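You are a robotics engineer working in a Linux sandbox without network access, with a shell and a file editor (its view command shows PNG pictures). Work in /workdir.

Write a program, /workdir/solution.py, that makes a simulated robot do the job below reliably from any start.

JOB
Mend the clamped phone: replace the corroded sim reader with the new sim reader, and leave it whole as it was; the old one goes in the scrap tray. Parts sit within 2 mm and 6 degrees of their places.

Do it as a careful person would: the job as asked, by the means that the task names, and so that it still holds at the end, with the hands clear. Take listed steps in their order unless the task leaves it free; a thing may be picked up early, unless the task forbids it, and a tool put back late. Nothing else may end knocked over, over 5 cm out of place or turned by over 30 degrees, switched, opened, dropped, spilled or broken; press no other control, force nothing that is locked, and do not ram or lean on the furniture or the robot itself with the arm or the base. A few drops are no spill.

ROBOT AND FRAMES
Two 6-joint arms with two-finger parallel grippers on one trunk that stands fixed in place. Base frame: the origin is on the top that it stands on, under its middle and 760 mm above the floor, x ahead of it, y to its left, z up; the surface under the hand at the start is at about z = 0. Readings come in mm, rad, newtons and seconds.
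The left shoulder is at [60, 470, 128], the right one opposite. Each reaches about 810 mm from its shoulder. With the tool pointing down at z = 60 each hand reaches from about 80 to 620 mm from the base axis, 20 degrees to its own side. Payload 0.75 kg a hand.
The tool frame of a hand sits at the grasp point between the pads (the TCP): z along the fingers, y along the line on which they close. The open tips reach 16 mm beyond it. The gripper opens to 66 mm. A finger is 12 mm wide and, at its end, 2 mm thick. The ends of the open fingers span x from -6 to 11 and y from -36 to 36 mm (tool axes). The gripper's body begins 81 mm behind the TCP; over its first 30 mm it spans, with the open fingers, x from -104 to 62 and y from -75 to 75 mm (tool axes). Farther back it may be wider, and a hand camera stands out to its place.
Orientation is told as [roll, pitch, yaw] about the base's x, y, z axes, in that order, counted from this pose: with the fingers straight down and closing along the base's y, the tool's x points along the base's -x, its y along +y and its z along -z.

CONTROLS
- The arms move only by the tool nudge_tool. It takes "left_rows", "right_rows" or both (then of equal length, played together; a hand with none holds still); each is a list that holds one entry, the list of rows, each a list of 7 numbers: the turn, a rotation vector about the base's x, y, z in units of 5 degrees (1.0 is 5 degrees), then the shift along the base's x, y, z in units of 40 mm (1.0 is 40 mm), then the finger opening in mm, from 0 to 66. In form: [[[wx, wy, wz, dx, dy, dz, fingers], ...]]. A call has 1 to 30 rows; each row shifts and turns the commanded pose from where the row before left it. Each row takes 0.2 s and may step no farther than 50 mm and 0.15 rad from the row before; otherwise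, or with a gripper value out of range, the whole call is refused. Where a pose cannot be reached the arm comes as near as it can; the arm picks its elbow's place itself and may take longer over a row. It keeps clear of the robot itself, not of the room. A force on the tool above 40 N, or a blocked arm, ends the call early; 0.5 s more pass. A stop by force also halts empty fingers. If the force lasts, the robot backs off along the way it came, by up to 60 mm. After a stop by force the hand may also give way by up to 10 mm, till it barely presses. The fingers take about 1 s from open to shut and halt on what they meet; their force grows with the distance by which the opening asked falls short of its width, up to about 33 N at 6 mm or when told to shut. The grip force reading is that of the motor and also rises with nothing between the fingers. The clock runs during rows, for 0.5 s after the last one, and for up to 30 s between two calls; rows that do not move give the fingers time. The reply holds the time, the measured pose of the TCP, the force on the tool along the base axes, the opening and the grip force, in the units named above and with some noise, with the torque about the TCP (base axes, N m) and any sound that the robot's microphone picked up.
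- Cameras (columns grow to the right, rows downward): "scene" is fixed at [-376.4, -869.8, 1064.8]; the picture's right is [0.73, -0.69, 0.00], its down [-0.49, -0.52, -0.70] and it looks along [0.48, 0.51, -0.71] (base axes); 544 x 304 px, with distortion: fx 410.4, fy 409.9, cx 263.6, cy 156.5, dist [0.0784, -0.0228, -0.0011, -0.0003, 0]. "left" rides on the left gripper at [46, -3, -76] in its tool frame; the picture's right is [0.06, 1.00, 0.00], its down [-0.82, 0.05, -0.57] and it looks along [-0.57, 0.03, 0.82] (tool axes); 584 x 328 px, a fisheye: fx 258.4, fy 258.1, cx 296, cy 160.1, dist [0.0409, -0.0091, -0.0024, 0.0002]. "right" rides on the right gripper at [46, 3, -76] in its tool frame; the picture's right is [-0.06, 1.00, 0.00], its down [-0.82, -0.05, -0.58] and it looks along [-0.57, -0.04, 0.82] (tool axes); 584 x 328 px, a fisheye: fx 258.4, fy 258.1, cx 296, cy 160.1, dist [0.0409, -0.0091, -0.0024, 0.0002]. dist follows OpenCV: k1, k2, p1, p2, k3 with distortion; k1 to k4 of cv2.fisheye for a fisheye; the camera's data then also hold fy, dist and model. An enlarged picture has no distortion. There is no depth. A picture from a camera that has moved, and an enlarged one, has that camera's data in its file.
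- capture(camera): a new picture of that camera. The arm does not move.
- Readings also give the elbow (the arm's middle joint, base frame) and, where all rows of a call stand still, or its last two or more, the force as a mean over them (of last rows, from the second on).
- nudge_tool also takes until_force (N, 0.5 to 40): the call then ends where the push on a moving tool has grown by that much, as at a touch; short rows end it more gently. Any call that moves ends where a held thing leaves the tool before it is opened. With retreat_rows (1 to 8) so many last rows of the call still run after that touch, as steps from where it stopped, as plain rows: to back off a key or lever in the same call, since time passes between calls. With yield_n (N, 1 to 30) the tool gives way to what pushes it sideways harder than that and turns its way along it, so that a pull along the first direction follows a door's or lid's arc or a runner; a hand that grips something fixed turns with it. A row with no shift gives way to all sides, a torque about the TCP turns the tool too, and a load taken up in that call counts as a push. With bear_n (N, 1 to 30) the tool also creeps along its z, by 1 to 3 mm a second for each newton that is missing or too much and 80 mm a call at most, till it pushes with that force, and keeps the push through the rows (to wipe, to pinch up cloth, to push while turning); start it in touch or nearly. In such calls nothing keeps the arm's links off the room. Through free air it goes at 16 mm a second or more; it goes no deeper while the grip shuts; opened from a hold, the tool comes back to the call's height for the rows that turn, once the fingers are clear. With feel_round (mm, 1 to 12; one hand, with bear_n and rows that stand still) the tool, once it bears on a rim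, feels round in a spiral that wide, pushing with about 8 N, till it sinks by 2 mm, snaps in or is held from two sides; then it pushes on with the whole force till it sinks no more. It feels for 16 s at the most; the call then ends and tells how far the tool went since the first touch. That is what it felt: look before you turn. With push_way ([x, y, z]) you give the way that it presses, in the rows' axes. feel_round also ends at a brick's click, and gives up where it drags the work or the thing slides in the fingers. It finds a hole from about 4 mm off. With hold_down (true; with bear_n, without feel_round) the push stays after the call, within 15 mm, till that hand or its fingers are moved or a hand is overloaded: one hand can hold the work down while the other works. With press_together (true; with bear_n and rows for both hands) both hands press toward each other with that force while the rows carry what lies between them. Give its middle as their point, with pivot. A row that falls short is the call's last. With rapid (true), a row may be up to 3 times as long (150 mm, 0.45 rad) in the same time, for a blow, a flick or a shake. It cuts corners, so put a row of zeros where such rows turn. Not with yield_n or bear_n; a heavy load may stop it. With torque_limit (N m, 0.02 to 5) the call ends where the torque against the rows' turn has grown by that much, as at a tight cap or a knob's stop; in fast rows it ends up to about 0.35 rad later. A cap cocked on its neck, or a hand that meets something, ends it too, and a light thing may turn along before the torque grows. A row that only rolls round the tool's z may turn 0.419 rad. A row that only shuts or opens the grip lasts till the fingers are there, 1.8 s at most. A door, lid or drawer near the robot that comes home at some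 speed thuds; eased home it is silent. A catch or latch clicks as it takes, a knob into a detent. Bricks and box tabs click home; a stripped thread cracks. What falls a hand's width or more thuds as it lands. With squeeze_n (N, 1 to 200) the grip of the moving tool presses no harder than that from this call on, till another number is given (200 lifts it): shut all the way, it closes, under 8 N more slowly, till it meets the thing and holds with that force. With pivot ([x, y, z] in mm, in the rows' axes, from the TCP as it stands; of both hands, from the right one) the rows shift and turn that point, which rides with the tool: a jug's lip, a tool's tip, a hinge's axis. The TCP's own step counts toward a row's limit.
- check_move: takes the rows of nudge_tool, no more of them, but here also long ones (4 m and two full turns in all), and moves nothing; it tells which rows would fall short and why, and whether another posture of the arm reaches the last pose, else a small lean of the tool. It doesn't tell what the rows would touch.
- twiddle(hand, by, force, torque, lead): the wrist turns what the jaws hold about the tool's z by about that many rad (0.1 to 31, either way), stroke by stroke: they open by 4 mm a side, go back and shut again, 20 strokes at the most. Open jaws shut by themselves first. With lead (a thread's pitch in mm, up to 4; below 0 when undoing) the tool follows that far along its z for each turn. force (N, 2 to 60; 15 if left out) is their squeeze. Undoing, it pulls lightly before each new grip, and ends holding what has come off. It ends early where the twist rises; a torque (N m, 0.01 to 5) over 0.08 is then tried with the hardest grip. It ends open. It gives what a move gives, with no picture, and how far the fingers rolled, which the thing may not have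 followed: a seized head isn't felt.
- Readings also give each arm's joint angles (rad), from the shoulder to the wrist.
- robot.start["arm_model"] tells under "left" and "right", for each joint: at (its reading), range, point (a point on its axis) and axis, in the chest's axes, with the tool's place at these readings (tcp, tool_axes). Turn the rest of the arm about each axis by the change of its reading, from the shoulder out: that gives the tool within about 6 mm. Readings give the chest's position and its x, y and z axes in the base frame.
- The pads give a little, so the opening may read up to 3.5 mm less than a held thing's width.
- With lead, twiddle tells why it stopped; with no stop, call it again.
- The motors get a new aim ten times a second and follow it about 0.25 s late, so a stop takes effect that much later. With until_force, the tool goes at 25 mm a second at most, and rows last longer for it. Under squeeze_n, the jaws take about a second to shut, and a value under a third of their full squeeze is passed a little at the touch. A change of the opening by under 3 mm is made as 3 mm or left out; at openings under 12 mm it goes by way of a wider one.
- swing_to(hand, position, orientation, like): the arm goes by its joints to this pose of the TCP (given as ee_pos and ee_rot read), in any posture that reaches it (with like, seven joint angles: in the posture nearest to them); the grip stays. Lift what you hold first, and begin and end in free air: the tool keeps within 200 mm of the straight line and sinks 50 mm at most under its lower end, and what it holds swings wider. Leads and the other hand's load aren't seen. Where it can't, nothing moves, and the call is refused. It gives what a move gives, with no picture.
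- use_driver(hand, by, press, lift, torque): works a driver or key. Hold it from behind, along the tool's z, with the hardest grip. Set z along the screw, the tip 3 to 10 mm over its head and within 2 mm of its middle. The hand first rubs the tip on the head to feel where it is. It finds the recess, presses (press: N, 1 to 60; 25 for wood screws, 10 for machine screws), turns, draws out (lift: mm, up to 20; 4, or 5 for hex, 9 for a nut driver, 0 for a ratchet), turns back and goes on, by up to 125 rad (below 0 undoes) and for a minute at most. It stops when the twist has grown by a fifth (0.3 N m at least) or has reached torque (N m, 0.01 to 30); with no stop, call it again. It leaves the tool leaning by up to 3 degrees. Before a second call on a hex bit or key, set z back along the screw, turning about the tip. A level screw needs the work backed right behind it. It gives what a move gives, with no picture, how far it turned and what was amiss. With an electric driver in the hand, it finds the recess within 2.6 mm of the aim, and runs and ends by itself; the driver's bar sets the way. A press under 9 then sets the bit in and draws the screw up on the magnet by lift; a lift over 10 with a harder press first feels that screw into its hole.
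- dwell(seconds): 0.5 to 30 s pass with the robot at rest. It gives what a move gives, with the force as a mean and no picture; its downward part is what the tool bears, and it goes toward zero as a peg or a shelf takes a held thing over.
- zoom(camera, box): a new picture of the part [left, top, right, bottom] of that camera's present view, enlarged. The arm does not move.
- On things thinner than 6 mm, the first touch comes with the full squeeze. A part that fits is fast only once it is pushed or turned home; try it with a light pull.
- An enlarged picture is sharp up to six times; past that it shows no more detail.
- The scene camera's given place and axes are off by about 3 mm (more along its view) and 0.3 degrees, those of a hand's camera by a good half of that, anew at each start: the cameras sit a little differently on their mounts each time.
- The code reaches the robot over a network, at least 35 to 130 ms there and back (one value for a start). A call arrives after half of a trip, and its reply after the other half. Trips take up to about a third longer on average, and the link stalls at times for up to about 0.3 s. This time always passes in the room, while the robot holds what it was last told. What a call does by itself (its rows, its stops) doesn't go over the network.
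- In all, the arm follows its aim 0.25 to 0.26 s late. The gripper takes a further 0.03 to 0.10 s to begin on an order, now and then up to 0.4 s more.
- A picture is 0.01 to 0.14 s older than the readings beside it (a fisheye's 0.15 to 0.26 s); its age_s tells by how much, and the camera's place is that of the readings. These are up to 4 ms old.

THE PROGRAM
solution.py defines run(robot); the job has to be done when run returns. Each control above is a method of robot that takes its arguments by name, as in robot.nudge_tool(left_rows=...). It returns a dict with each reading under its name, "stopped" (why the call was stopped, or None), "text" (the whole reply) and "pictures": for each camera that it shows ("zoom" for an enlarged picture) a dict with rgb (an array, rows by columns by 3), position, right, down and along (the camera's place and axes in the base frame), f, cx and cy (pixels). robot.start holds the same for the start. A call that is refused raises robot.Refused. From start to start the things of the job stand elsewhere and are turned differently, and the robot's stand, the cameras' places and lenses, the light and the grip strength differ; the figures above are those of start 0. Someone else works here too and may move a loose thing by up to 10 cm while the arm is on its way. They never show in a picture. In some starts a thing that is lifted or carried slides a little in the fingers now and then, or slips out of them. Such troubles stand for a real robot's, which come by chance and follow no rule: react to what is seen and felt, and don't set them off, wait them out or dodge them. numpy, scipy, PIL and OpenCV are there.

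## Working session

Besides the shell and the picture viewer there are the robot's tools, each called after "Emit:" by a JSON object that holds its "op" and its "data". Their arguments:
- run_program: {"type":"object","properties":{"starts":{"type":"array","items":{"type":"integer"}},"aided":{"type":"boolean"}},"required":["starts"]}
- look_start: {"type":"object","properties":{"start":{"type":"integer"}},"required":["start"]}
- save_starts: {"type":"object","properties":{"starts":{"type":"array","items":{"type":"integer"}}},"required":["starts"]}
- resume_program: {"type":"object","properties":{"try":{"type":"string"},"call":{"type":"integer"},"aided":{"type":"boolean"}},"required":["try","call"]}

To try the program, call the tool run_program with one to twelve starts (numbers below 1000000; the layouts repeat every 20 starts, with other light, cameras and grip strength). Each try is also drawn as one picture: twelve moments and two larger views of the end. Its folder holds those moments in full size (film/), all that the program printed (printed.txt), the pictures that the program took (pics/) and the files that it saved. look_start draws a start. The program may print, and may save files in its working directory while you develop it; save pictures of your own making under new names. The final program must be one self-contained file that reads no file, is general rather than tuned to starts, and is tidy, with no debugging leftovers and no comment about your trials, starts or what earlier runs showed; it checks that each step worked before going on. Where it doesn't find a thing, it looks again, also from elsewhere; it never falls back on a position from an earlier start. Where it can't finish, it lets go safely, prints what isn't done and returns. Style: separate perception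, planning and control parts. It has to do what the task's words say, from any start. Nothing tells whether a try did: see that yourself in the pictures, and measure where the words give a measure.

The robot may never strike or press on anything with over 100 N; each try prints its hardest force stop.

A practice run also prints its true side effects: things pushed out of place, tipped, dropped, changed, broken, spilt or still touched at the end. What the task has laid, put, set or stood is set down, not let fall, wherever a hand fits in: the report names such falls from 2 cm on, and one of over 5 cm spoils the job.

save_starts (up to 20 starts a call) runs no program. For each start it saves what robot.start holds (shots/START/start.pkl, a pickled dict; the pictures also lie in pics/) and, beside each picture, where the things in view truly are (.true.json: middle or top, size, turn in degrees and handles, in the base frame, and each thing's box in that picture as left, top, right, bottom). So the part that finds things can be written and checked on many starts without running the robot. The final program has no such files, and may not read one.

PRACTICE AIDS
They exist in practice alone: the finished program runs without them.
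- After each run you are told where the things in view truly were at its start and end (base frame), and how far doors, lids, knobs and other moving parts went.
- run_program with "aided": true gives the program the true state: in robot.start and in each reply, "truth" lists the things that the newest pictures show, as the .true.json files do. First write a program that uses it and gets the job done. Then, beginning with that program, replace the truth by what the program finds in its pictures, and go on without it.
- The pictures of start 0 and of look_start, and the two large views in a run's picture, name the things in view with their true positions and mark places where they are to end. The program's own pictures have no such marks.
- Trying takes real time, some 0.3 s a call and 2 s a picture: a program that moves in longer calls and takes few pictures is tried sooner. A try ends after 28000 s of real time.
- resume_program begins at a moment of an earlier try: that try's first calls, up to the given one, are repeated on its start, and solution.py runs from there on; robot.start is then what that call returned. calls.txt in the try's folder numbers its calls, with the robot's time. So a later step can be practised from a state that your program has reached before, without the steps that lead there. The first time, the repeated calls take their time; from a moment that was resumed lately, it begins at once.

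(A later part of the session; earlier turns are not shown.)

```bash
cd /workdir && cat src/00_head.py src/10_geometry.py src/20_tracking.py src/30_models.py
```

```text
"""Replace the corroded SIM reader of a clamped phone with a new one.

The cover and the battery come off and are laid aside, the old reader goes into the scrap tray, and the new
reader, the battery and the cover are pressed home. The arms' readings are several degrees off, so every
grip and every fit is aimed by matching models of the parts to the hand cameras' pictures.

Lengths are in mm, angles in rad, forces in N; a pose is a 4 x 4 matrix.
"""
from dataclasses import dataclass

import cv2
import numpy as np
from scipy.ndimage import gaussian_filter1d
from scipy.spatial.transform import Rotation


# ======================================================================================================
# Geometry
# ======================================================================================================

UP = np.array([0.0, 0.0, 1.0])
POINTING_DOWN = np.diag([-1.0, 1.0, -1.0])


def rot(vector):
    """The rotation matrix of a rotation vector."""
    return cv2.Rodrigues(np.asarray(vector, float))[0]


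def rotvec(matrix):
    return Rotation.from_matrix(matrix).as_rotvec()


def pose(rotation=None, position=(0, 0, 0)):
    result = np.eye(4)
    if rotation is not None:
        result[:3, :3] = rotation
    result[:3, 3] = position
    return result


def flat_pose(x, y, z, yaw):
    return pose(rot(UP * yaw), (x, y, z))


def shift(x=0.0, y=0.0, z=0.0):
    return pose(None, (x, y, z))


def inv(a):
    return pose(a[:3, :3].T, -a[:3, :3].T @ a[:3, 3])


def apply(a, points):
    return np.asarray(points, float) @ a[:3, :3].T + a[:3, 3]


def from_step(step):
    """The pose made of a shift and a rotation vector."""
    return pose(rot(step[3:]), step[:3])


def to_step(a):
    return np.r_[a[:3, 3], rotvec(a[:3, :3])]


def gap(goal, now):
    """The shift and the turn, along the outer axes, that lead from one pose to another."""
    return np.r_[goal[:3, 3] - now[:3, 3], rotvec(goal[:3, :3] @ now[:3, :3].T)]


def moved(a, step):
    return pose(rot(step[3:]) @ a[:3, :3], a[:3, 3] + step[:3])


def yaw_of(a):
    return np.arctan2(a[1, 0], a[0, 0])


def tilt_of(a):
    return np.arccos(np.clip(a[2, 2], -1, 1))


def wrapped(angle, period=2 * np.pi):
    return (angle + period / 2) % period - period / 2


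def unit(vectors):
    return vectors / (np.linalg.norm(vectors, axis=-1, keepdims=True) + 1e-12)


# ======================================================================================================
# Perception: pictures and edge matching
# ======================================================================================================

class View:
    """A picture with its lens, a fisheye or a pinhole. `camera` is its pose as the robot reads it."""

    def __init__(self, picture):
        self.rgb = np.asarray(picture["rgb"], np.float32)
        self.focal = np.array([picture["f"], picture.get("fy", picture["f"])])
        self.centre = np.array([picture["cx"], picture["cy"]])
        self.fisheye = np.array(picture["dist"]) if picture.get("model") == "fisheye" else None
        axes = np.array([picture["right"], picture["down"], picture["along"]]).T
        self.camera = pose(Rotation.from_matrix(axes).as_matrix(), picture["position"])
        self.size = np.array(self.rgb.shape[1::-1])
        self.blind = np.zeros(self.rgb.shape[:2], np.uint8)

    def _stretch(self, angle):
        return 1 + sum(k * angle ** (2 * i + 2) for i, k in enumerate(self.fisheye))

    def project(self, points):
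        points = np.asarray(points, float)
        if self.fisheye is None:
            return points[..., :2] / np.maximum(points[..., 2:], 1e-3) * self.focal + self.centre
        radius = np.maximum(np.hypot(points[..., 0], points[..., 1]), 1e-9)
        angle = np.arctan2(radius, points[..., 2])
        return points[..., :2] * (angle * self._stretch(angle) / radius)[..., None] * self.focal + self.centre

    def rays(self, pixels):
        flat = (np.asarray(pixels, float) - self.centre) / self.focal
        if self.fisheye is None:
            return unit(np.concatenate([flat, np.ones_like(flat[..., :1])], -1))
        radius = np.maximum(np.linalg.norm(flat, axis=-1, keepdims=True), 1e-9)
        angle = radius
        for _ in range(8):
            angle = radius / self._stretch(angle)
        return np.concatenate([flat * np.sin(angle) / radius, np.cos(angle)], -1)

    def colours(self, pixels):
        pixels = np.asarray(pixels, np.float32)
        grid = pixels if pixels.ndim == 3 else pixels[None]
        found = cv2.remap(self.rgb, grid, None, cv2.INTER_LINEAR, borderMode=cv2.BORDER_REPLICATE)
        return found if pixels.ndim == 3 else found[0]

    def shows(self, pixels):
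        """Which pixels lie in the picture and are not covered."""
        inside = np.all((pixels > 3) & (pixels < self.size - 4), axis=-1)
        at = np.clip(np.round(pixels), 0, self.size - 1).astype(int)
        return inside & (self.blind[at[..., 1], at[..., 0]] == 0)

    def cover(self, corners, margin=3):
        """Marks what a convex body, given by its corners in the camera's frame, hides."""
        share = np.linspace(0, 1, 7)[:, None, None, None]
        between = (corners[None, :, None] * share + corners[None, None] * (1 - share)).reshape(-1, 3)
        hull = cv2.convexHull(np.clip(self.project(between[between[:, 2] > 5]), -5000, 5000).astype(np.int32))
        cv2.fillConvexPoly(self.blind, hull, 1)
        cv2.polylines(self.blind, [hull], True, 1, 2 * margin)


class Edges:
    """Samples along a model's edges: place, direction along, direction outward, and the mix of red, green
    and blue that falls off outward."""

    def __init__(self, points, along, outward, tint):
        self.points = np.asarray(points, float).reshape(-1, 3)
        self.along, self.outward, self.tint = (np.broadcast_to(np.asarray(a, float), self.points.shape)
                                               for a in (along, outward, tint))

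    def _arrays(self):
        return self.points, self.along, self.outward, self.tint

    def __len__(self):
        return len(self.points)

    def __getitem__(self, chosen):
        return Edges(*(a[chosen] for a in self._arrays()))

    def __add__(self, other):
        return Edges(*(np.vstack(pair) for pair in zip(self._arrays(), other._arrays())))

    def shifted(self, by):
        return Edges(self.points + by, self.along, self.outward, self.tint)

    def facing(self, eye):
        return ((eye - self.points) * self.outward).sum(1) > 0

    def silhouette(self, eye, foot):
        """Of an upright body's top outline: where a side is in view, its foot bounds the body instead."""
        points = self.points.copy()
        points[self.facing(eye), 2] = foot
        return Edges(points, self.along, self.outward, self.tint)

    def unhidden(self, eye, boxes):
        """The samples whose line of sight passes none of the boxes, each a pair of opposite corners."""
        sight = eye - self.points
        sight = np.where(np.abs(sight) < 1e-9, 1e-9, sight)
        seen = np.ones(len(self), bool)
        for corners in boxes:
            crossings = (np.array(corners, float)[:, None] - self.points) / sight
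            enters, leaves = np.maximum(crossings.min(0).max(1), 0), crossings.max(0).min(1)
            seen &= (leaves - enters) * np.linalg.norm(sight, axis=1) < 0.3
        return self[seen]


def line(start, end, outward, tint, count):
    start, end = np.array(start, float), np.array(end, float)
    share = (np.arange(count)[:, None] + 0.5) / count
    return Edges(start + share * (end - start), unit(end - start), outward, tint)


def arc(x, y, z, radius, tint, count, begin=0.0, sweep=2 * np.pi):
    angles = begin + (np.arange(count) + 0.5) / count * sweep
    outward = np.c_[np.cos(angles), np.sin(angles), np.zeros(count)]
    return Edges(outward * radius + (x, y, z), np.cross(UP, outward), outward, tint)


def rectangle(half_x, half_y, z, tint, counts, x=0.0, y=0.0, radius=0.0):
    """A level outline; `counts` are the samples on a side along x and on a side along y."""
    run_x, run_y = half_x - radius, half_y - radius
    sides = [line((x - run_x, y + s * half_y, z), (x + run_x, y + s * half_y, z), (0, s, 0), tint, counts[0])
             + line((x + s * half_x, y - run_y, z), (x + s * half_x, y + run_y, z), (s, 0, 0), tint, counts[1])
             for s in (-1, 1)]
    if radius > 2:
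        sides += [arc(x + sx * run_x, y + sy * run_y, z, radius, tint, 3, i * np.pi / 2, np.pi / 2)
                  for i, (sx, sy) in enumerate([(1, 1), (-1, 1), (-1, -1), (1, -1)])]
    return sum(sides[1:], sides[0])


@dataclass
class Match:
    """A model's pose in the camera's frame, how sure it is, and how much of the model the picture bears out."""
    pose: np.ndarray
    information: np.ndarray
    agreeing: int
    share: float

    @property
    def worth(self):
        return self.agreeing * self.share


def find_edges(view, at, edges, reach):
    """Seeks each edge across its expected line. Gives the places found, the lines' normals, and which hold."""
    pixels = view.project(apply(at, edges.points))
    tangent = unit(view.project(apply(at, edges.points + 0.1 * edges.along)) - pixels)
    normal = np.c_[tangent[:, 1], -tangent[:, 0]]
    outward = view.project(apply(at, edges.points + 0.1 * edges.outward)) - pixels
    normal *= np.sign((normal * outward).sum(1))[:, None]
    offsets = np.arange(-reach - 3, reach + 3.01, 0.5)
    track = pixels[:, None] + offsets[None, :, None] * normal[:, None]
    profile = sum(view.colours(track + aside * tangent[:, None]) for aside in (-1.5, 0, 1.5)) / 3
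    fall = -2 * gaussian_filter1d((profile * edges.tint[:, None]).sum(-1), 2, axis=1, order=1)
    peaks = np.zeros(fall.shape, bool)
    peaks[:, 1:-1] = (fall[:, 1:-1] >= fall[:, :-2]) & (fall[:, 1:-1] > fall[:, 2:])
    peaks &= view.shows(track) & (np.abs(offsets) <= reach)
    worth = np.where(peaks, fall, 0) * (1 - 0.6 * (offsets / (reach + 3)) ** 2)
    best, rows = np.clip(worth.argmax(1), 1, len(offsets) - 2), np.arange(len(edges))
    before, peak, after = (fall[rows, best + i] for i in (-1, 0, 1))
    offset = offsets[best] + 0.25 * np.clip((before - after) / np.minimum(before - 2 * peak + after, -1e-6), -2, 2)
    in_view = view.shows(pixels)
    return pixels + offset[:, None] * normal, normal, in_view & (worth.max(1) > 2.0), in_view


def match_edges(view, guess, model, spread, reaches):
    """Fits a model's pose to a picture from coarse to fine.

    `model(eye, fine)` gives the edges seen from a place in the model's frame; `spread` tells how far the
    pose may lie from the guess along and about the model's axes; `reaches` are the search widths in pixels.
    """
    at, prior = guess, np.diag(1 / np.square(spread))
    probes = np.diag([1e-2] * 3 + [1e-4] * 3)
    for reach in reaches:
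        edges = model(inv(at)[:3, 3], reach <= 4)
        found, normal, holds, in_view = find_edges(view, at, edges, reach)
        for scale in np.array([2, 2, 1, 1, 1]) * max(reach / 3, 1.0):
            pixels = view.project(apply(at, edges.points))
            miss = ((found - pixels) * normal).sum(1)
            slope = np.array([((view.project(apply(at @ from_step(p), edges.points)) - pixels) * normal).sum(1)
                              / p.sum() for p in probes]).T
            weight = holds / (1 + (miss / scale) ** 2) ** 2 / (0.4 * reach) ** 2
            information = slope.T @ (slope * weight[:, None])
            pull = slope.T @ (weight * miss) + prior @ to_step(inv(at) @ guess)
            at = at @ from_step(np.linalg.solve(information + prior, pull))
    agreeing = holds & (np.abs(miss) < 1.5)
    return Match(at, information, int(agreeing.sum()), agreeing.sum() / max(in_view.sum(), 1))



# ======================================================================================================
# Perception: models of the things
# ======================================================================================================
# A thing's frame lies in the middle of its underside, x along its length. The phone's frame lies on the
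# bench under its middle, x toward the speaker and the clamp's screw.

RED_FALLS = (1, -1, 0)
GREEN_FALLS = (-0.6, 1.2, -0.6)
ORANGE_FALLS = (1, 0, -1)
YELLOW_FALLS = (0.5, 0.5, -1)
GOLD_FALLS = (1, 0, -0.5)
GOLD_ON_WHITE = (0, 0, -1)
GREY_ON_BLUE = (1.5, 0, -0.5)
BLACK_ON_GREEN = (0, -1.3, 0)
LIGHT_FALLS = (0.4, 0.4, 0.2)
DARK_FALLS = (-0.33, -0.33, -0.33)

BAY = 7.08
PLATE_TOP = 13.4


def finger_edges(opening):
    """The fingers' outline, in the frame of the point between their tips."""
    sides = []
    for s in (-1, 1):
        pad = s * (opening / 2 - 0.05)
        sides.append(line((4, pad, 0), (-4, pad, 0), (0, -s, 0), DARK_FALLS, 12)
                     + line((-5.36, pad + 0.1 * s, -1), (-12.1, pad + 2 * s, -20), (-1, -s, 0), DARK_FALLS, 12)
                     + line((5.19, pad + 2.08 * s, -1), (8.75, pad + 11.1 * s, -20), (1, 0.3 * s, 1), DARK_FALLS, 12))
    return sides[0] + sides[1]


def finger_bodies(opening):
    """The corners of a wedge round each finger, in the same frame."""
    corners = np.array([(x + flare * up, opening / 2 + y + lean * up, -up) for up in (0, 60)
                        for x, flare in ((5, 0.22), (-5, -0.37)) for y, lean in ((0, 0.09), (1.7, 0.52))])
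    return [corners, corners * (1, -1, 1)]


def phone_edges(eye, fine):
    """The clamp and the bare phone."""
    body, screw = ((-56, -24, 13), (56, 24, 24)), ((65, -5, 13), (79, 5, 24))
    blocks = [((-52, -22, 24), (-20, 22, 36)), ((34, -22, 24), (52, 22, 36)),
              ((-20, -21, 24), (-14, 21, 30)), ((28, -21, 24), (34, 21, 30))]
    plate = rectangle(78.15, 36.72, PLATE_TOP, GREY_ON_BLUE, (40, 24))
    edges = plate.unhidden(eye, [body, screw, ((-66, -17.5, 13), (66, 17.5, 25))])
    edges += rectangle(11.45, 9.45, 26.8, BLACK_ON_GREEN, (12, 12), x=BAY).silhouette(eye, 25.05)
    for s in (-1, 1):
        jaw = rectangle(4.6, 16.67, 24.3, ORANGE_FALLS, (3, 12), x=s * 60.65)
        edges += jaw[~jaw.facing(eye) & (jaw.outward[:, 0] * s > -0.5)].unhidden(eye, [body, screw])
        edges += line((-10, s * 20.05, 25.05), (24, s * 20.05, 25.05), (0, s, 0), GREEN_FALLS, 14)
        for x in (-5, 0, 5) if fine else ():
            edges += rectangle(1.05, 0.85, 25.2, GOLD_FALLS, (2, 2), x=BAY + x, y=4 * s)
    return edges.unhidden(eye, blocks) + arc(-42.05, 0, 36.15, 3.68, DARK_FALLS, 14)


def cover_edges(eye, fine):
    edges = rectangle(56.0, 23.78, 13.9, RED_FALLS, (36, 16), radius=5.8).silhouette(eye, 0.0)
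    edges += arc(-42.36, 0, 14.15, 5.05, (0, 0.7, 0.7), 16)
    for i in range(4) if fine else ():
        edges += rectangle(0.57, 6.06, 13.9, (-1, 0, 0), (1, 4), x=41.96 + (i - 1.5) * 2.43)
    return edges


def battery_edges(eye, fine):
    outline = rectangle(27.08, 18.08, 5.8, LIGHT_FALLS, (20, 16))
    edges = outline[~outline.facing(eye)]
    for y in (6.05, 10.1, 14.15):
        edges += rectangle(1.52, 1.24, 5.8, GOLD_ON_WHITE, (2, 3), x=-24.73, y=y)
    return edges


def old_reader_edges(eye, fine):
    outline = rectangle(10.03, 8.03, 4.6, (1, 0, -0.3), (12, 12))
    return outline[~outline.facing(eye)]


CONTACTS = [(x, y) for x in (-4.74, 0, 4.74) for y in (-2.84, 2.84)]


def new_reader_edges(eye, fine):
    edges = rectangle(9.75, 7.75, 4.5, LIGHT_FALLS, (3, 3) if fine else (12, 12))
    for x, y in CONTACTS:
        edges += rectangle(0.97, 1.66, 4.55, GOLD_ON_WHITE, (2, 3), x=x, y=y)
    return edges


def tray_edges(eye, fine):
    return rectangle(40, 30, 16, YELLOW_FALLS, (20, 14), radius=8.3).silhouette(eye, 14)


def box_corners(half_x, half_y, foot, top):
    return np.array([(x, y, z) for x in (-half_x, half_x) for y in (-half_y, half_y) for z in (foot, top)], float)
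```

```bash
cd /workdir && cat src/40_finding.py src/50_arm.py src/55_eyes.py
```

```text
# ======================================================================================================
# Perception: finding things whose place isn't known
# ======================================================================================================

PATTERN_SCALE = 2.0


def flat_view(view, plane, half_x, half_y, scale):
    """A picture redrawn onto a plane, given in the camera's frame, and which of it was in view."""
    x, y = np.meshgrid(*(np.arange(-half * scale, half * scale + 0.5) / scale for half in (half_x, half_y)))
    points = apply(plane, np.dstack([x, y, np.zeros_like(x)]))
    pixels = view.project(points)
    return view.colours(pixels), view.shows(pixels) & (points[..., 2] > 0)


def is_red(r, g, b):
    return (g < 0.63 * r) & (b < 0.63 * r) & (g < b + 0.13 * r) & (r > 60)


def is_yellow(r, g, b):
    return (b < 0.62 * g) & (g > 0.68 * r) & (g < 1.1 * r) & (r > 70)


def is_green(r, g, b):
    return (g > 1.15 * r) & (g > 1.15 * b)


def is_pink(r, g, b):
    return (g < 0.85 * r) & (g > 0.45 * r) & (b > 0.97 * g) & (r > 90)


def find_patches(view, plane, reach, has_colour, length, width):
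    """Oblong patches of a colour and a size on a plane, best first, as poses in the plane's frame."""
    picture, shown = flat_view(view, plane, reach, reach, 1.0)
    mask = (has_colour(*picture.transpose(2, 0, 1)) & shown).astype(np.uint8)
    mask = cv2.morphologyEx(mask, cv2.MORPH_OPEN, np.ones((3, 3), np.uint8))
    patches = []
    for outline in cv2.findContours(mask, cv2.RETR_EXTERNAL, cv2.CHAIN_APPROX_SIMPLE)[0]:
        (x, y), sides, angle = cv2.minAreaRect(outline)
        misfit = np.abs(np.log((np.sort(sides) + 1) / (width, length))).max()
        if misfit < 0.35 and cv2.contourArea(outline) > 0.7 * sides[0] * sides[1]:
            yaw = np.radians(angle + (90 if sides[1] > sides[0] else 0))
            patches.append((misfit, flat_pose(x - reach, y - reach, 0, yaw)))
    return [place for _, place in sorted(patches, key=lambda patch: patch[0])]


def find_pattern(view, plane, reach, pattern):
    """The pose on a plane at which a pattern fits the picture best, and how well it does."""
    picture, shown = flat_view(view, plane, reach, reach, PATTERN_SCALE)
    picture = cv2.GaussianBlur(picture, (0, 0), 0.8) * shown[..., None]
    picture += np.random.default_rng(0).normal(0, 3, picture.shape).astype(np.float32)
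    pattern, middle = cv2.GaussianBlur(pattern, (0, 0), 0.8), reach * PATTERN_SCALE
    best = (-1.0, None)
    for degrees in np.arange(0, 360, 5 if pattern.shape[1] > 50 else 9):
        turned = cv2.warpAffine(picture, cv2.getRotationMatrix2D((middle, middle), float(degrees), 1),
                                picture.shape[1::-1], borderMode=cv2.BORDER_REFLECT)
        _, score, _, corner = cv2.minMaxLoc(cv2.matchTemplate(turned, pattern, cv2.TM_CCOEFF_NORMED))
        place = (np.array(corner) + (np.array(pattern.shape[1::-1]) - 1) / 2 - middle) / PATTERN_SCALE
        place = flat_pose(0, 0, 0, np.radians(degrees)) @ shift(*place)
        if score > best[0] and np.abs(place[:2, 3]).max() < reach:
            best = (score, place)
    return best


def new_reader_pattern():
    """The new reader's top: gold contacts on bright metal."""
    x, y = np.meshgrid(*(np.arange(-half * PATTERN_SCALE, half * PATTERN_SCALE + 0.5) / PATTERN_SCALE
                         for half in (9, 7)))
    gold = sum((np.abs(x - at_x) < 0.97) & (np.abs(y - at_y) < 1.66) for at_x, at_y in CONTACTS)
    return np.where(gold[..., None], (150, 115, 55), (200, 195, 190)).astype(np.float32)


def edges_of_pattern(picture, scale, z, count=90):
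    """Makes a model of the sharpest edges in a picture of a thing's top."""
    slopes = np.stack([cv2.Sobel(cv2.GaussianBlur(picture, (0, 0), 1), -1, *way) for way in ((1, 0), (0, 1))], -2)
    strength = np.linalg.norm(slopes, axis=(-2, -1))
    strength[:3] = strength[-3:] = strength[:, :3] = strength[:, -3:] = 0
    peaks = np.argwhere((strength == cv2.dilate(strength, np.ones((3, 3)))) & (strength > 0))
    rows, columns = peaks[np.argsort(-strength[tuple(peaks.T)])[:count]].T
    across, _, tint = np.linalg.svd(slopes[rows, columns])
    outward = np.c_[across[:, :, 0], np.zeros(len(rows))]
    places = (np.c_[columns, rows] - (np.array(picture.shape[1::-1]) - 1) / 2) / scale
    return Edges(np.c_[places, np.full(len(rows), z)], np.cross(UP, outward), outward, -tint[:, 0])


# ======================================================================================================
# Control: one arm
# ======================================================================================================

TIP = shift(4, 0, 16)
OPEN = 66.0
TURNING_JOINTS = [0, 1, 3, 4, 5, 6]
SHOULDER, ELBOW, ROLL = 1, 2, 5
DEAD_BAND = np.array([3.5, 16.0, 4.0, 1.5, 1.5, 2.0]) * 1e-3
FINE_SHARE_OF_BAND = np.array([0.55, 1.0, 0.55, 0.0, 0.0, 0.0])
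STRAIGHTEST_ELBOW = 0.45


class Setback(Exception):
    """A step went wrong in a way that another attempt may mend."""


class Chain:
    """An arm's kinematics as the robot tells them, from its joints to the point between the finger tips."""

    def __init__(self, start, side):
        model = start["arm_model"][side]
        chest = pose(np.array(start["chest axes"]).T, start["chest position"])
        self.rest = np.array(model["at"])[TURNING_JOINTS]
        self.ranges = np.array(model["range"])[TURNING_JOINTS]
        self.points = apply(chest, model["point"])[TURNING_JOINTS]
        self.axes = unit(np.array(model["axis"])[TURNING_JOINTS] @ chest[:3, :3].T)
        axes = Rotation.from_matrix(np.array(model["tool_axes"]).T).as_matrix()
        self.rest_tip = chest @ pose(axes, model["tcp"]) @ TIP

    def _links(self, joints):
        links = [np.eye(4)]
        for axis, point, angle in zip(self.axes, self.points, joints - self.rest):
            turn = rot(axis * angle)
            links.append(links[-1] @ pose(turn, point - turn @ point))
        return links

    def forward(self, joints):
        return self._links(joints)[-1] @ self.rest_tip

    def jacobian(self, joints):
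        links = self._links(joints)
        tip = (links[-1] @ self.rest_tip)[:3, 3]
        axes = np.array([link[:3, :3] @ axis for link, axis in zip(links, self.axes)])
        points = np.array([apply(link, point) for link, point in zip(links, self.points)])
        return np.vstack([np.cross(axes, tip - points).T, axes.T])

    def inverse(self, goal, joints):
        joints, weights = np.array(joints), np.array([1, 1, 1, 200, 200, 200.0])
        for _ in range(60):
            miss = gap(goal, self.forward(joints)) * weights
            if np.linalg.norm(miss) < 1e-3:
                break
            slope = self.jacobian(joints) * weights[:, None]
            step = np.linalg.solve(slope.T @ slope + np.eye(6), slope.T @ miss)
            joints += step * min(1, 0.3 / np.abs(step).max())
        joints[ROLL] = wrapped(joints[ROLL])
        return joints


class Arm:
    """Moves the point between one hand's finger tips to true poses, in spite of friction and joint offsets."""

    def __init__(self, robot, side):
        self.robot, self.side = robot, side
        self.chain = Chain(robot.start, side)
        self.reading = robot.start
        self.offsets = np.zeros(6)
        self.command = pose(POINTING_DOWN, self.read("ee_pos")) @ TIP
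        self.slack = np.zeros(6)
        self.opening = OPEN
        self.sounds = ""
        self.settled = True

    def read(self, name):
        return np.array(self.reading[f"{self.side}_{name}"])

    @property
    def width(self):
        return float(self.read("gripper_width"))

    @property
    def read_tip(self):
        return pose(Rotation.from_euler("xyz", self.read("ee_rot")).as_matrix() @ POINTING_DOWN,
                    self.read("ee_pos")) @ TIP

    @property
    def joints(self):
        """The joint readings, refined by the finer reading of the pose."""
        coarse = self.read("joint angles")[TURNING_JOINTS]
        weights = 1 / np.array([0.2] * 3 + [4e-4] * 3)
        slope = self.chain.jacobian(coarse) * weights[:, None]
        miss = gap(self.read_tip, self.chain.forward(coarse)) * weights
        return coarse + np.linalg.solve(slope.T @ slope + np.eye(6) / 6e-4 ** 2, slope.T @ miss)

    def correction(self, joints, offsets):
        """What turns a pose that is read at these joint readings into the true one."""
        return self.chain.forward(joints + offsets) @ inv(self.chain.forward(joints))

    @property
    def tip(self):
        return self.correction(self.joints, self.offsets) @ self.read_tip

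    def joints_for(self, goal):
        return self.chain.inverse(goal, self.joints + self.offsets) - self.offsets

    def reaches(self, goal, spare=0.05):
        """Whether the arm gets to a pose, with so much to spare in each joint and more in the elbow."""
        joints = self.joints_for(goal)
        low, high = self.chain.ranges.T
        return bool(np.linalg.norm(gap(goal, self.chain.forward(joints + self.offsets))) < 0.1
                    and joints[ELBOW] > STRAIGHTEST_ELBOW + 5 * spare
                    and np.all((joints > low + spare) & (joints < high - spare)))

    def _rows(self, start, end, row_mm):
        step = gap(end @ inv(TIP), start @ inv(TIP))
        count = int(max(1, np.ceil(np.linalg.norm(step[:3]) / row_mm), np.ceil(np.linalg.norm(step[3:]) / 0.14)))
        return [[float(v) for v in (*np.degrees(step[3:]) / 5 / count, *step[:3] / 40 / count, self.opening)]] * count

    def send(self, *commands, row_mm=25.0, still=0, **options):
        """Takes the commanded pose along straight lines through new ones. Tells why it was stopped, if it was."""
        path = [self.command, *commands]
        rows = [row for start, end in zip(path, path[1:]) for row in self._rows(start, end, row_mm)]
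        rows += [[0, 0, 0, 0, 0, 0, float(self.opening)]] * still
        joints, self.settled = self.joints, False
        before = self.chain.inverse(self.command, joints) - joints
        for first in range(0, len(rows), 30):
            self.reading = self.robot.nudge_tool(**{f"{self.side}_rows": [rows[first:first + 30]]}, **options)
            self.sounds += str(self.reading.get("heard", ""))
            if self.reading["stopped"]:
                break
        self.command = self.read_tip if "now the measured one" in self.reading["text"] else path[-1]
        joints = self.joints
        after = self.chain.inverse(self.command, joints) - joints
        self.slack = np.clip(self.slack + after - before, -DEAD_BAND, DEAD_BAND)
        return self.reading["stopped"]

    def _small_turn(self, miss):
        """The joint turns for a small move. The shoulder, which sticks most, is left alone where that will do."""
        weights = np.array([1, 1, 1, 30, 30, 100.0])
        slope = self.chain.jacobian(self.joints + self.offsets) * weights[:, None]
        cost = np.full(6, 100.0)
        turn = np.linalg.solve(slope.T @ slope + np.diag(cost), slope.T @ (miss * weights))
        cost[SHOULDER] = 1e12
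        without = np.linalg.solve(slope.T @ slope + np.diag(cost), slope.T @ (miss * weights))
        return without if np.linalg.norm(miss * weights - slope @ without) < 0.6 else turn

    def step_to(self, goal, **options):
        """One move toward a true pose, which takes up the slack of every joint that has to turn."""
        joints, miss = self.joints, gap(goal, self.tip)
        aim = self.chain.inverse(self.command, joints)
        if np.linalg.norm(miss[:3]) > 12 or np.linalg.norm(miss[3:]) > 0.06:
            turn = self.joints_for(goal) - joints
            aim += DEAD_BAND * np.sign(turn) - self.slack
            path = [self.chain.forward(aim), self.chain.forward(aim + turn)]
            if abs(turn[ROLL]) > 2:
                path.insert(1, pose(self.chain.forward(aim + turn / 2)[:3, :3], np.mean(path, 0)[:3, 3]))
        else:
            gain, share = (1.0, 1.0) if np.linalg.norm(miss[:3]) > 3 else (0.65, FINE_SHARE_OF_BAND)
            turn = gain * self._small_turn(miss)
            slack = share * (DEAD_BAND * np.sign(turn) - self.slack) * np.minimum(np.abs(turn) / 1.5e-3, 1)
            path = [self.chain.forward(aim + turn + slack)]
        stopped = self.send(*path, **options)
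        turned = np.abs(self.joints - joints) > 0.02
        self.slack[turned] = (DEAD_BAND * np.sign(turn))[turned]
        return stopped

    def go_to(self, goal, within=3.0, height_within=None, tries=8):
        """Steps toward a true pose till the tip is that near it, sideways and in height. Tells whether it is."""
        if not self.reaches(goal, spare=0.0):
            raise Setback(f"the {self.side} hand can't reach there")
        for left in range(tries, -1, -1):
            miss = gap(goal, self.tip)
            if (np.hypot(*miss[:2]) < within and abs(miss[2]) < (height_within or within)
                    and np.linalg.norm(miss[3:]) < 0.01 + within * 0.005):
                return True
            if not left or self.step_to(goal):
                return False

    def settle(self):
        if not self.settled:
            self.reading, self.settled = self.robot.dwell(seconds=0.6), True

    def set_fingers(self, opening):
        self.opening = opening
        self.send(still=4)


# ======================================================================================================
# Perception: the hand cameras, and the arms' calibration
# ======================================================================================================

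OFFSET_SPREAD = np.radians([1.0, 1.0, 1.0, 2.5, 2.5, 2.5])


class Eye:
    """The camera on one hand. `mount` is the true pose of the finger tips in its frame."""

    def __init__(self, arm):
        self.arm = arm
        self.lens = View(arm.robot.start["pictures"][arm.side])
        self.read_mount = inv(self.lens.camera) @ arm.read_tip
        self.mount = self.read_mount

    def camera_of(self, view, offsets=None):
        """The true pose from which a picture was taken."""
        offsets = self.arm.offsets if offsets is None else offsets
        return self.arm.correction(view.joints, offsets) @ view.camera @ self.read_mount @ inv(self.mount)

    def _take(self, control, key, fingers, **options):
        """Pictures lag behind the readings, so the arm comes to rest first."""
        self.arm.settle()
        view = View(control(camera=self.arm.side, **options)["pictures"][key])
        view.joints = self.arm.joints
        for body in finger_bodies(self.arm.width) if fingers else ():
            view.cover(apply(self.mount, body))
        return view

    def wide(self):
        return self._take(self.arm.robot.capture, self.arm.side, True)

    def close_up(self, points, fingers=True):
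        """An enlarged picture of the given points of the room."""
        pixels = self.lens.project(apply(self.mount @ inv(self.arm.tip), points))
        low = np.clip(pixels.min(0) - 4, 0, self.lens.size - 60)
        high = np.clip(pixels.max(0) + 4, low + 60, self.lens.size)
        return self._take(self.arm.robot.zoom, "zoom", fingers, box=[float(v) for v in (*low, *high)])

    def find_fingers(self):
        edges = finger_edges(self.arm.width)
        view = self.close_up(apply(self.arm.tip, box_corners(14, self.arm.width / 2 + 10, -12, 3)), fingers=False)
        match = match_edges(view, self.read_mount, lambda eye, fine: edges, [2, 2, 2, 0.002, 0.002, 0.002],
                            (36, 28, 20, 12, 8, 4, 3))
        if match.share > 0.75:
            self.mount = match.pose
        return match.share


class Survey:
    """A Kalman filter for the phone's place and both arms' joint offsets, fed with every picture of the phone."""

    def __init__(self, arms):
        self.arms = arms
        self.state = np.zeros(15)
        self.covariance = np.diag(np.r_[1e3, 1e3, 3.0, OFFSET_SPREAD, OFFSET_SPREAD] ** 2)
        self.place_drift = np.array([0.1, 0.1, 0.0005])

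    def expect_jolts(self):
        self.place_drift = np.array([2.0, 2.0, 0.015])

    def add(self, eye, view, match):
        own = 3 + 6 * self.arms.index(eye.arm) + np.arange(6)
        noise = np.linalg.inv(match.information + np.eye(6) * 1e-6) + np.diag([0.3] * 3 + [0.002] * 3) ** 2

        def miss_and_slope(state):
            misses = [to_step(inv(eye.camera_of(view, probed[own]) @ match.pose) @ flat_pose(*probed[:2], 0, probed[2]))
                      for probed in [state, *(state + np.eye(15) * 1e-5)]]
            return misses[0], (np.array(misses[1:]) - misses[0]).T / 1e-5

        self.covariance[:3, :3] += np.diag(self.place_drift ** 2)
        self.covariance[own, own] += 4e-4 ** 2
        miss, slope = miss_and_slope(self.state)
        surprising = miss @ np.linalg.solve(slope @ self.covariance @ slope.T + noise, miss) > 30
        if surprising or self.covariance[2, 2] > 1:
            seen = eye.camera_of(view) @ match.pose
            self.state[:3] = seen[0, 3], seen[1, 3], yaw_of(seen)
            self.covariance[:3, :3] += np.diag([100, 100, 0.5]) ** 2
        state = self.state
        for _ in range(3):
            miss, slope = miss_and_slope(state)
            gain = self.covariance @ slope.T @ np.linalg.inv(slope @ self.covariance @ slope.T + noise)
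            state = self.state - gain @ (miss + slope @ (self.state - state))
        self.state = state
        self.covariance = self.covariance - gain @ slope @ self.covariance
        self.covariance = (self.covariance + self.covariance.T) / 2
        for arm, offsets in zip(self.arms, state[3:].reshape(2, 6)):
            arm.offsets = offsets.copy()
```

```bash
cd /workdir && cat src/60_things.py src/70_planning.py
```

```text
# ======================================================================================================
# Perception: where the things are
# ======================================================================================================

# How far a pose may lie from its guess, along and about the thing's own axes.
UNCALIBRATED = (8, 8, 12, 0.06, 0.06, 0.1)
ROUGH = (4, 4, 6, 0.02, 0.02, 0.08)
KNOWN = (2.5, 2.5, 2, 0.008, 0.008, 0.03)
ASKEW = (2, 2, 3, 0.1, 0.1, 0.06)
GRIPPED = (2, 0.7, 1.5, 0.025, 0.08, 0.02)


class Thing:
    """Something on the bench, known by a model of its edges, and sought by its colour or by its top's pattern."""

    def __init__(self, name, size, edges, colour=None, pattern=None):
        self.name, self.size, self.edges, self.colour, self.pattern = name, np.array(size), edges, colour, pattern
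        self.pose = None

    def corners(self, margin=0.0):
        return box_corners(*self.size[:2] / 2 + margin, 0, self.size[2])

    def guesses(self, view, camera, around):
        """Poses that the thing may have, near a given one, by a picture."""
        top = self.size[2]
        if self.colour:
            plane = shift(*around[:3, 3] + UP * 0.8 * top)
            places = find_patches(view, inv(camera) @ plane, 250, self.colour, *self.size[:2])
            return [plane @ place @ flat_pose(0, 0, -0.8 * top, turn) for place in places[:2] for turn in (0, np.pi)]
        planes = [shift(*around[:2, 3], z) for z in (7, 20, 33)]
        found = [(*find_pattern(view, inv(camera) @ plane, 75, self.pattern), plane) for plane in planes]
        return [plane @ place @ shift(z=-top) for score, place, plane in sorted(found, key=lambda f: -f[0])
                if score > 0.45]

    def match(self, view, guess, spread):
        """Fits the model to a picture, starting from a guess in the camera's frame. None if it doesn't fit."""
        widest = np.clip(1.5 * spread[0] * view.focal[0] / np.linalg.norm(guess[:3, 3]), 8, 40)
        reaches = [*np.round(np.geomspace(widest, 5, 5)), 4, 3]
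        best = None
        for x, y, first in ((0, 0, 0), (0, 0, 3), (1, 0, 1), (-1, 0, 1), (0, 1, 1), (0, -1, 1)):
            match = match_edges(view, guess @ shift(x * spread[0], y * spread[1]), self.edges, spread, reaches[first:])
            if best is None or match.worth > best.worth:
                best = match
            if best.share > 0.9:
                break
        return best if best.share > 0.62 and best.agreeing >= 35 else None


class Part(Thing):
    """A part of the phone. `seat` is its pose in the phone's frame, `grip_at` the place of the finger tips on it,
    and `lead_in` the height over its seat at which it first meets the phone."""

    def __init__(self, name, size, edges, seat, grip_at, lead_in, clicks, either_way=False, **looks):
        super().__init__(name, size, edges, **looks)
        self.seat, self.grip_at, self.lead_in = shift(*seat), shift(*grip_at), lead_in
        self.clicks, self.either_way = clicks, either_way

    def learn_looks(self, view, at):
        """Keeps the pattern of its top, seen at a pose in the camera's frame, to know it by later."""
        half, top = np.floor(self.size[:2] / 2 - 0.9), at @ shift(z=self.size[2])
        fine = flat_view(view, top, *half, 6.0)[0]
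        self.pattern = cv2.GaussianBlur(fine, (0, 0), 1.2)[::3, ::3].copy()
        if self.edges is None:
            edges = edges_of_pattern(fine, 6.0, self.size[2])
            self.edges = lambda eye, fine: edges


class Phone(Thing):
    """The phone in its clamp. `stack` holds the parts that are in it, from the bottom up."""

    def __init__(self, stack):
        super().__init__("phone", (156, 74, 38), self._edges)
        self.stack = stack
        self.on_trial = None

    def _edges(self, eye, fine):
        parts = [part for part in (*self.stack, self.on_trial) if part]
        boxes = [apply(part.seat, part.corners(0.2)[[0, -1]]) + (0, 0, 0.5) * np.array([[-1], [1]]) for part in parts]
        edges = phone_edges(eye, fine).unhidden(eye, boxes)
        if self.stack and self.stack[-1].edges and not self.on_trial:
            place = self.stack[-1].seat[:3, 3]
            edges += self.stack[-1].edges(eye - place, fine).shifted(place)
        return edges

    def guesses(self, view, camera, around):
        if self.stack and self.stack[-1].size[0] > 50:
            top = self.stack[-1]
            return [guess @ inv(top.seat) for guess in top.guesses(view, camera, around @ top.seat)]
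        plane = shift(*around[:2, 3], 25)
        return [plane @ place @ flat_pose(0, 0, -25, turn) @ shift(-BAY)
                for place in find_patches(view, inv(camera) @ plane, 250, is_green, 42, 40)[:1]
                for turn in np.arange(4) * np.pi / 2]


class Hand:
    """An arm, its camera, and the part that it holds; `hold` is that part's pose in the frame of the tip."""

    def __init__(self, robot, side):
        self.arm = Arm(robot, side)
        self.eye = Eye(self.arm)
        self.own_end = 1 if side == "right" else -1
        self.held, self.hold = None, None


class Sight:
    """Looks at things with a hand's camera, from where the hand is."""

    def __init__(self, phone, hands):
        self.phone = phone
        self.survey = Survey([hand.arm for hand in hands])

    def picture(self, hand, points):
        """A close-up of these points. What the hand holds is measured in it, and then masked."""
        part = hand.held
        if part:
            points = np.vstack([points, apply(hand.arm.tip @ hand.hold, part.corners())])
        view = hand.eye.close_up(points)
        if part:
            match = part.match(view, hand.eye.mount @ hand.hold, GRIPPED)
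            view.shows_held = bool(match)
            hand.hold = inv(hand.eye.mount) @ match.pose if match else hand.hold
            view.cover(apply(hand.eye.mount @ hand.hold, part.corners(0.3)))
        return view

    def measure(self, hand, view, thing, guesses, spread):
        """Sets a thing's pose by the guess that a picture bears out best, if it bears out any."""
        matches = [thing.match(view, inv(hand.eye.camera_of(view)) @ guess, spread) for guess in guesses]
        match = max(filter(None, matches), key=lambda match: match.worth, default=None)
        if match:
            if thing is self.phone:
                self.survey.add(hand.eye, view, match)
            thing.pose = hand.eye.camera_of(view) @ match.pose
        return bool(match)

    def check(self, hand, thing, spread=KNOWN):
        """A picture that shows a thing at about its last pose, which is set anew; None if it isn't there."""
        view = self.picture(hand, apply(thing.pose, thing.corners(2 * spread[0] + 3)))
        return view if self.measure(hand, view, thing, [thing.pose], spread) else None

    def spot(self, hand, thing, around, spread=ROUGH):
        """Seeks a thing anywhere in view round a pose."""
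        view = hand.eye.wide() if thing.colour or thing is self.phone else \
            self.picture(hand, apply(shift(*around[:2, 3]), box_corners(70, 70, 0, 30)))
        guesses = thing.guesses(view, hand.eye.camera_of(view), around)
        while guesses:
            near = [np.linalg.norm((guess - guesses[0])[:2, 3]) < 15 for guess in guesses]
            view = self.picture(hand, apply(guesses[0], thing.corners(10)))
            if self.measure(hand, view, thing, [guess for guess, is_near in zip(guesses, near) if is_near], spread):
                return True
            guesses = [guess for guess, is_near in zip(guesses, near) if not is_near]
        return False


# ======================================================================================================
# Planning
# ======================================================================================================

CLEAR_HEIGHT = 48.0
HOLDER_AT, HOLDER_LEAN, HOLDER_OPENING = -38.0, -0.78, 59.0


def upright(thing_pose):
    return flat_pose(*thing_pose[:3, 3], yaw_of(thing_pose))


def raised(a, by):
    return shift(z=by) @ a


def hand_pose(place, turn=0.0, lean=0.0):
    """The tip at a place, closing along its y. With no turn the camera is on its -x side; a negative lean tips
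    the hand toward the camera's side."""
    return place @ pose(rot(UP * turn) @ POINTING_DOWN @ rot([0, lean, 0]))


def home_turn(hand):
    """The turn, in the phone's frame, that puts a hand's camera on the side of its own shoulder."""
    return np.pi if hand.own_end > 0 else 0.0


def viewpoint(hand, target, distance, swing=0.0):
    """A pose within reach from which the hand's camera sees a point, just clear of the finger tips."""
    in_tip_frame = inv(hand.eye.mount)[:3, 3] + distance * np.array([-np.sin(0.34), 0, np.cos(0.34)])
    turn = hand.own_end * (np.pi / 2 - swing)
    for lean in np.arange(-0.1, -0.8, -0.1):
        goal = hand_pose(shift(*target), turn, lean) @ shift(*-in_tip_frame)
        if hand.arm.reaches(goal):
            break
    return goal


def resting_pose(hand, phone):
    return hand_pose(flat_pose(290, phone.pose[1, 3] - hand.own_end * 210, 150, 0), hand.own_end * np.pi / 2)


def holder_pose(phone, height):
    """The left hand leans away from the right one and stands astride the phone, on the clamp's plate."""
    return hand_pose(upright(phone.pose) @ shift(HOLDER_AT, 0, PLATE_TOP + 3.5 + height), 0, HOLDER_LEAN)


def spots_aside(phone, part):
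    """Places on the bench between the phone and the robot; long parts go toward the right, short ones left."""
    places = [(x, y) for x in range(-130, 131, 10) for y in (-100, -115, -130, -145, -160)]
    places.sort(key=lambda place: np.hypot(place[0] - (1.9 * part.size[0] - 115), 2 * place[1] + 200))
    frame = flat_pose(*phone.pose[:2, 3], 0, yaw_of(phone.pose))
    return [frame @ shift(x, y) for x, y in places]


def clearance(part, at, other):
    """About the gap between a part at a pose and another thing."""
    between = other.pose[:2, 3] - at[:2, 3]
    return max(abs(between @ axis) - sum(np.abs(axis @ where[:2, :2]) @ thing.size[:2] / 2
                                         for thing, where in ((part, at), (other, other.pose)))
               for axis in (*at[:2, :2].T, *other.pose[:2, :2].T))
```

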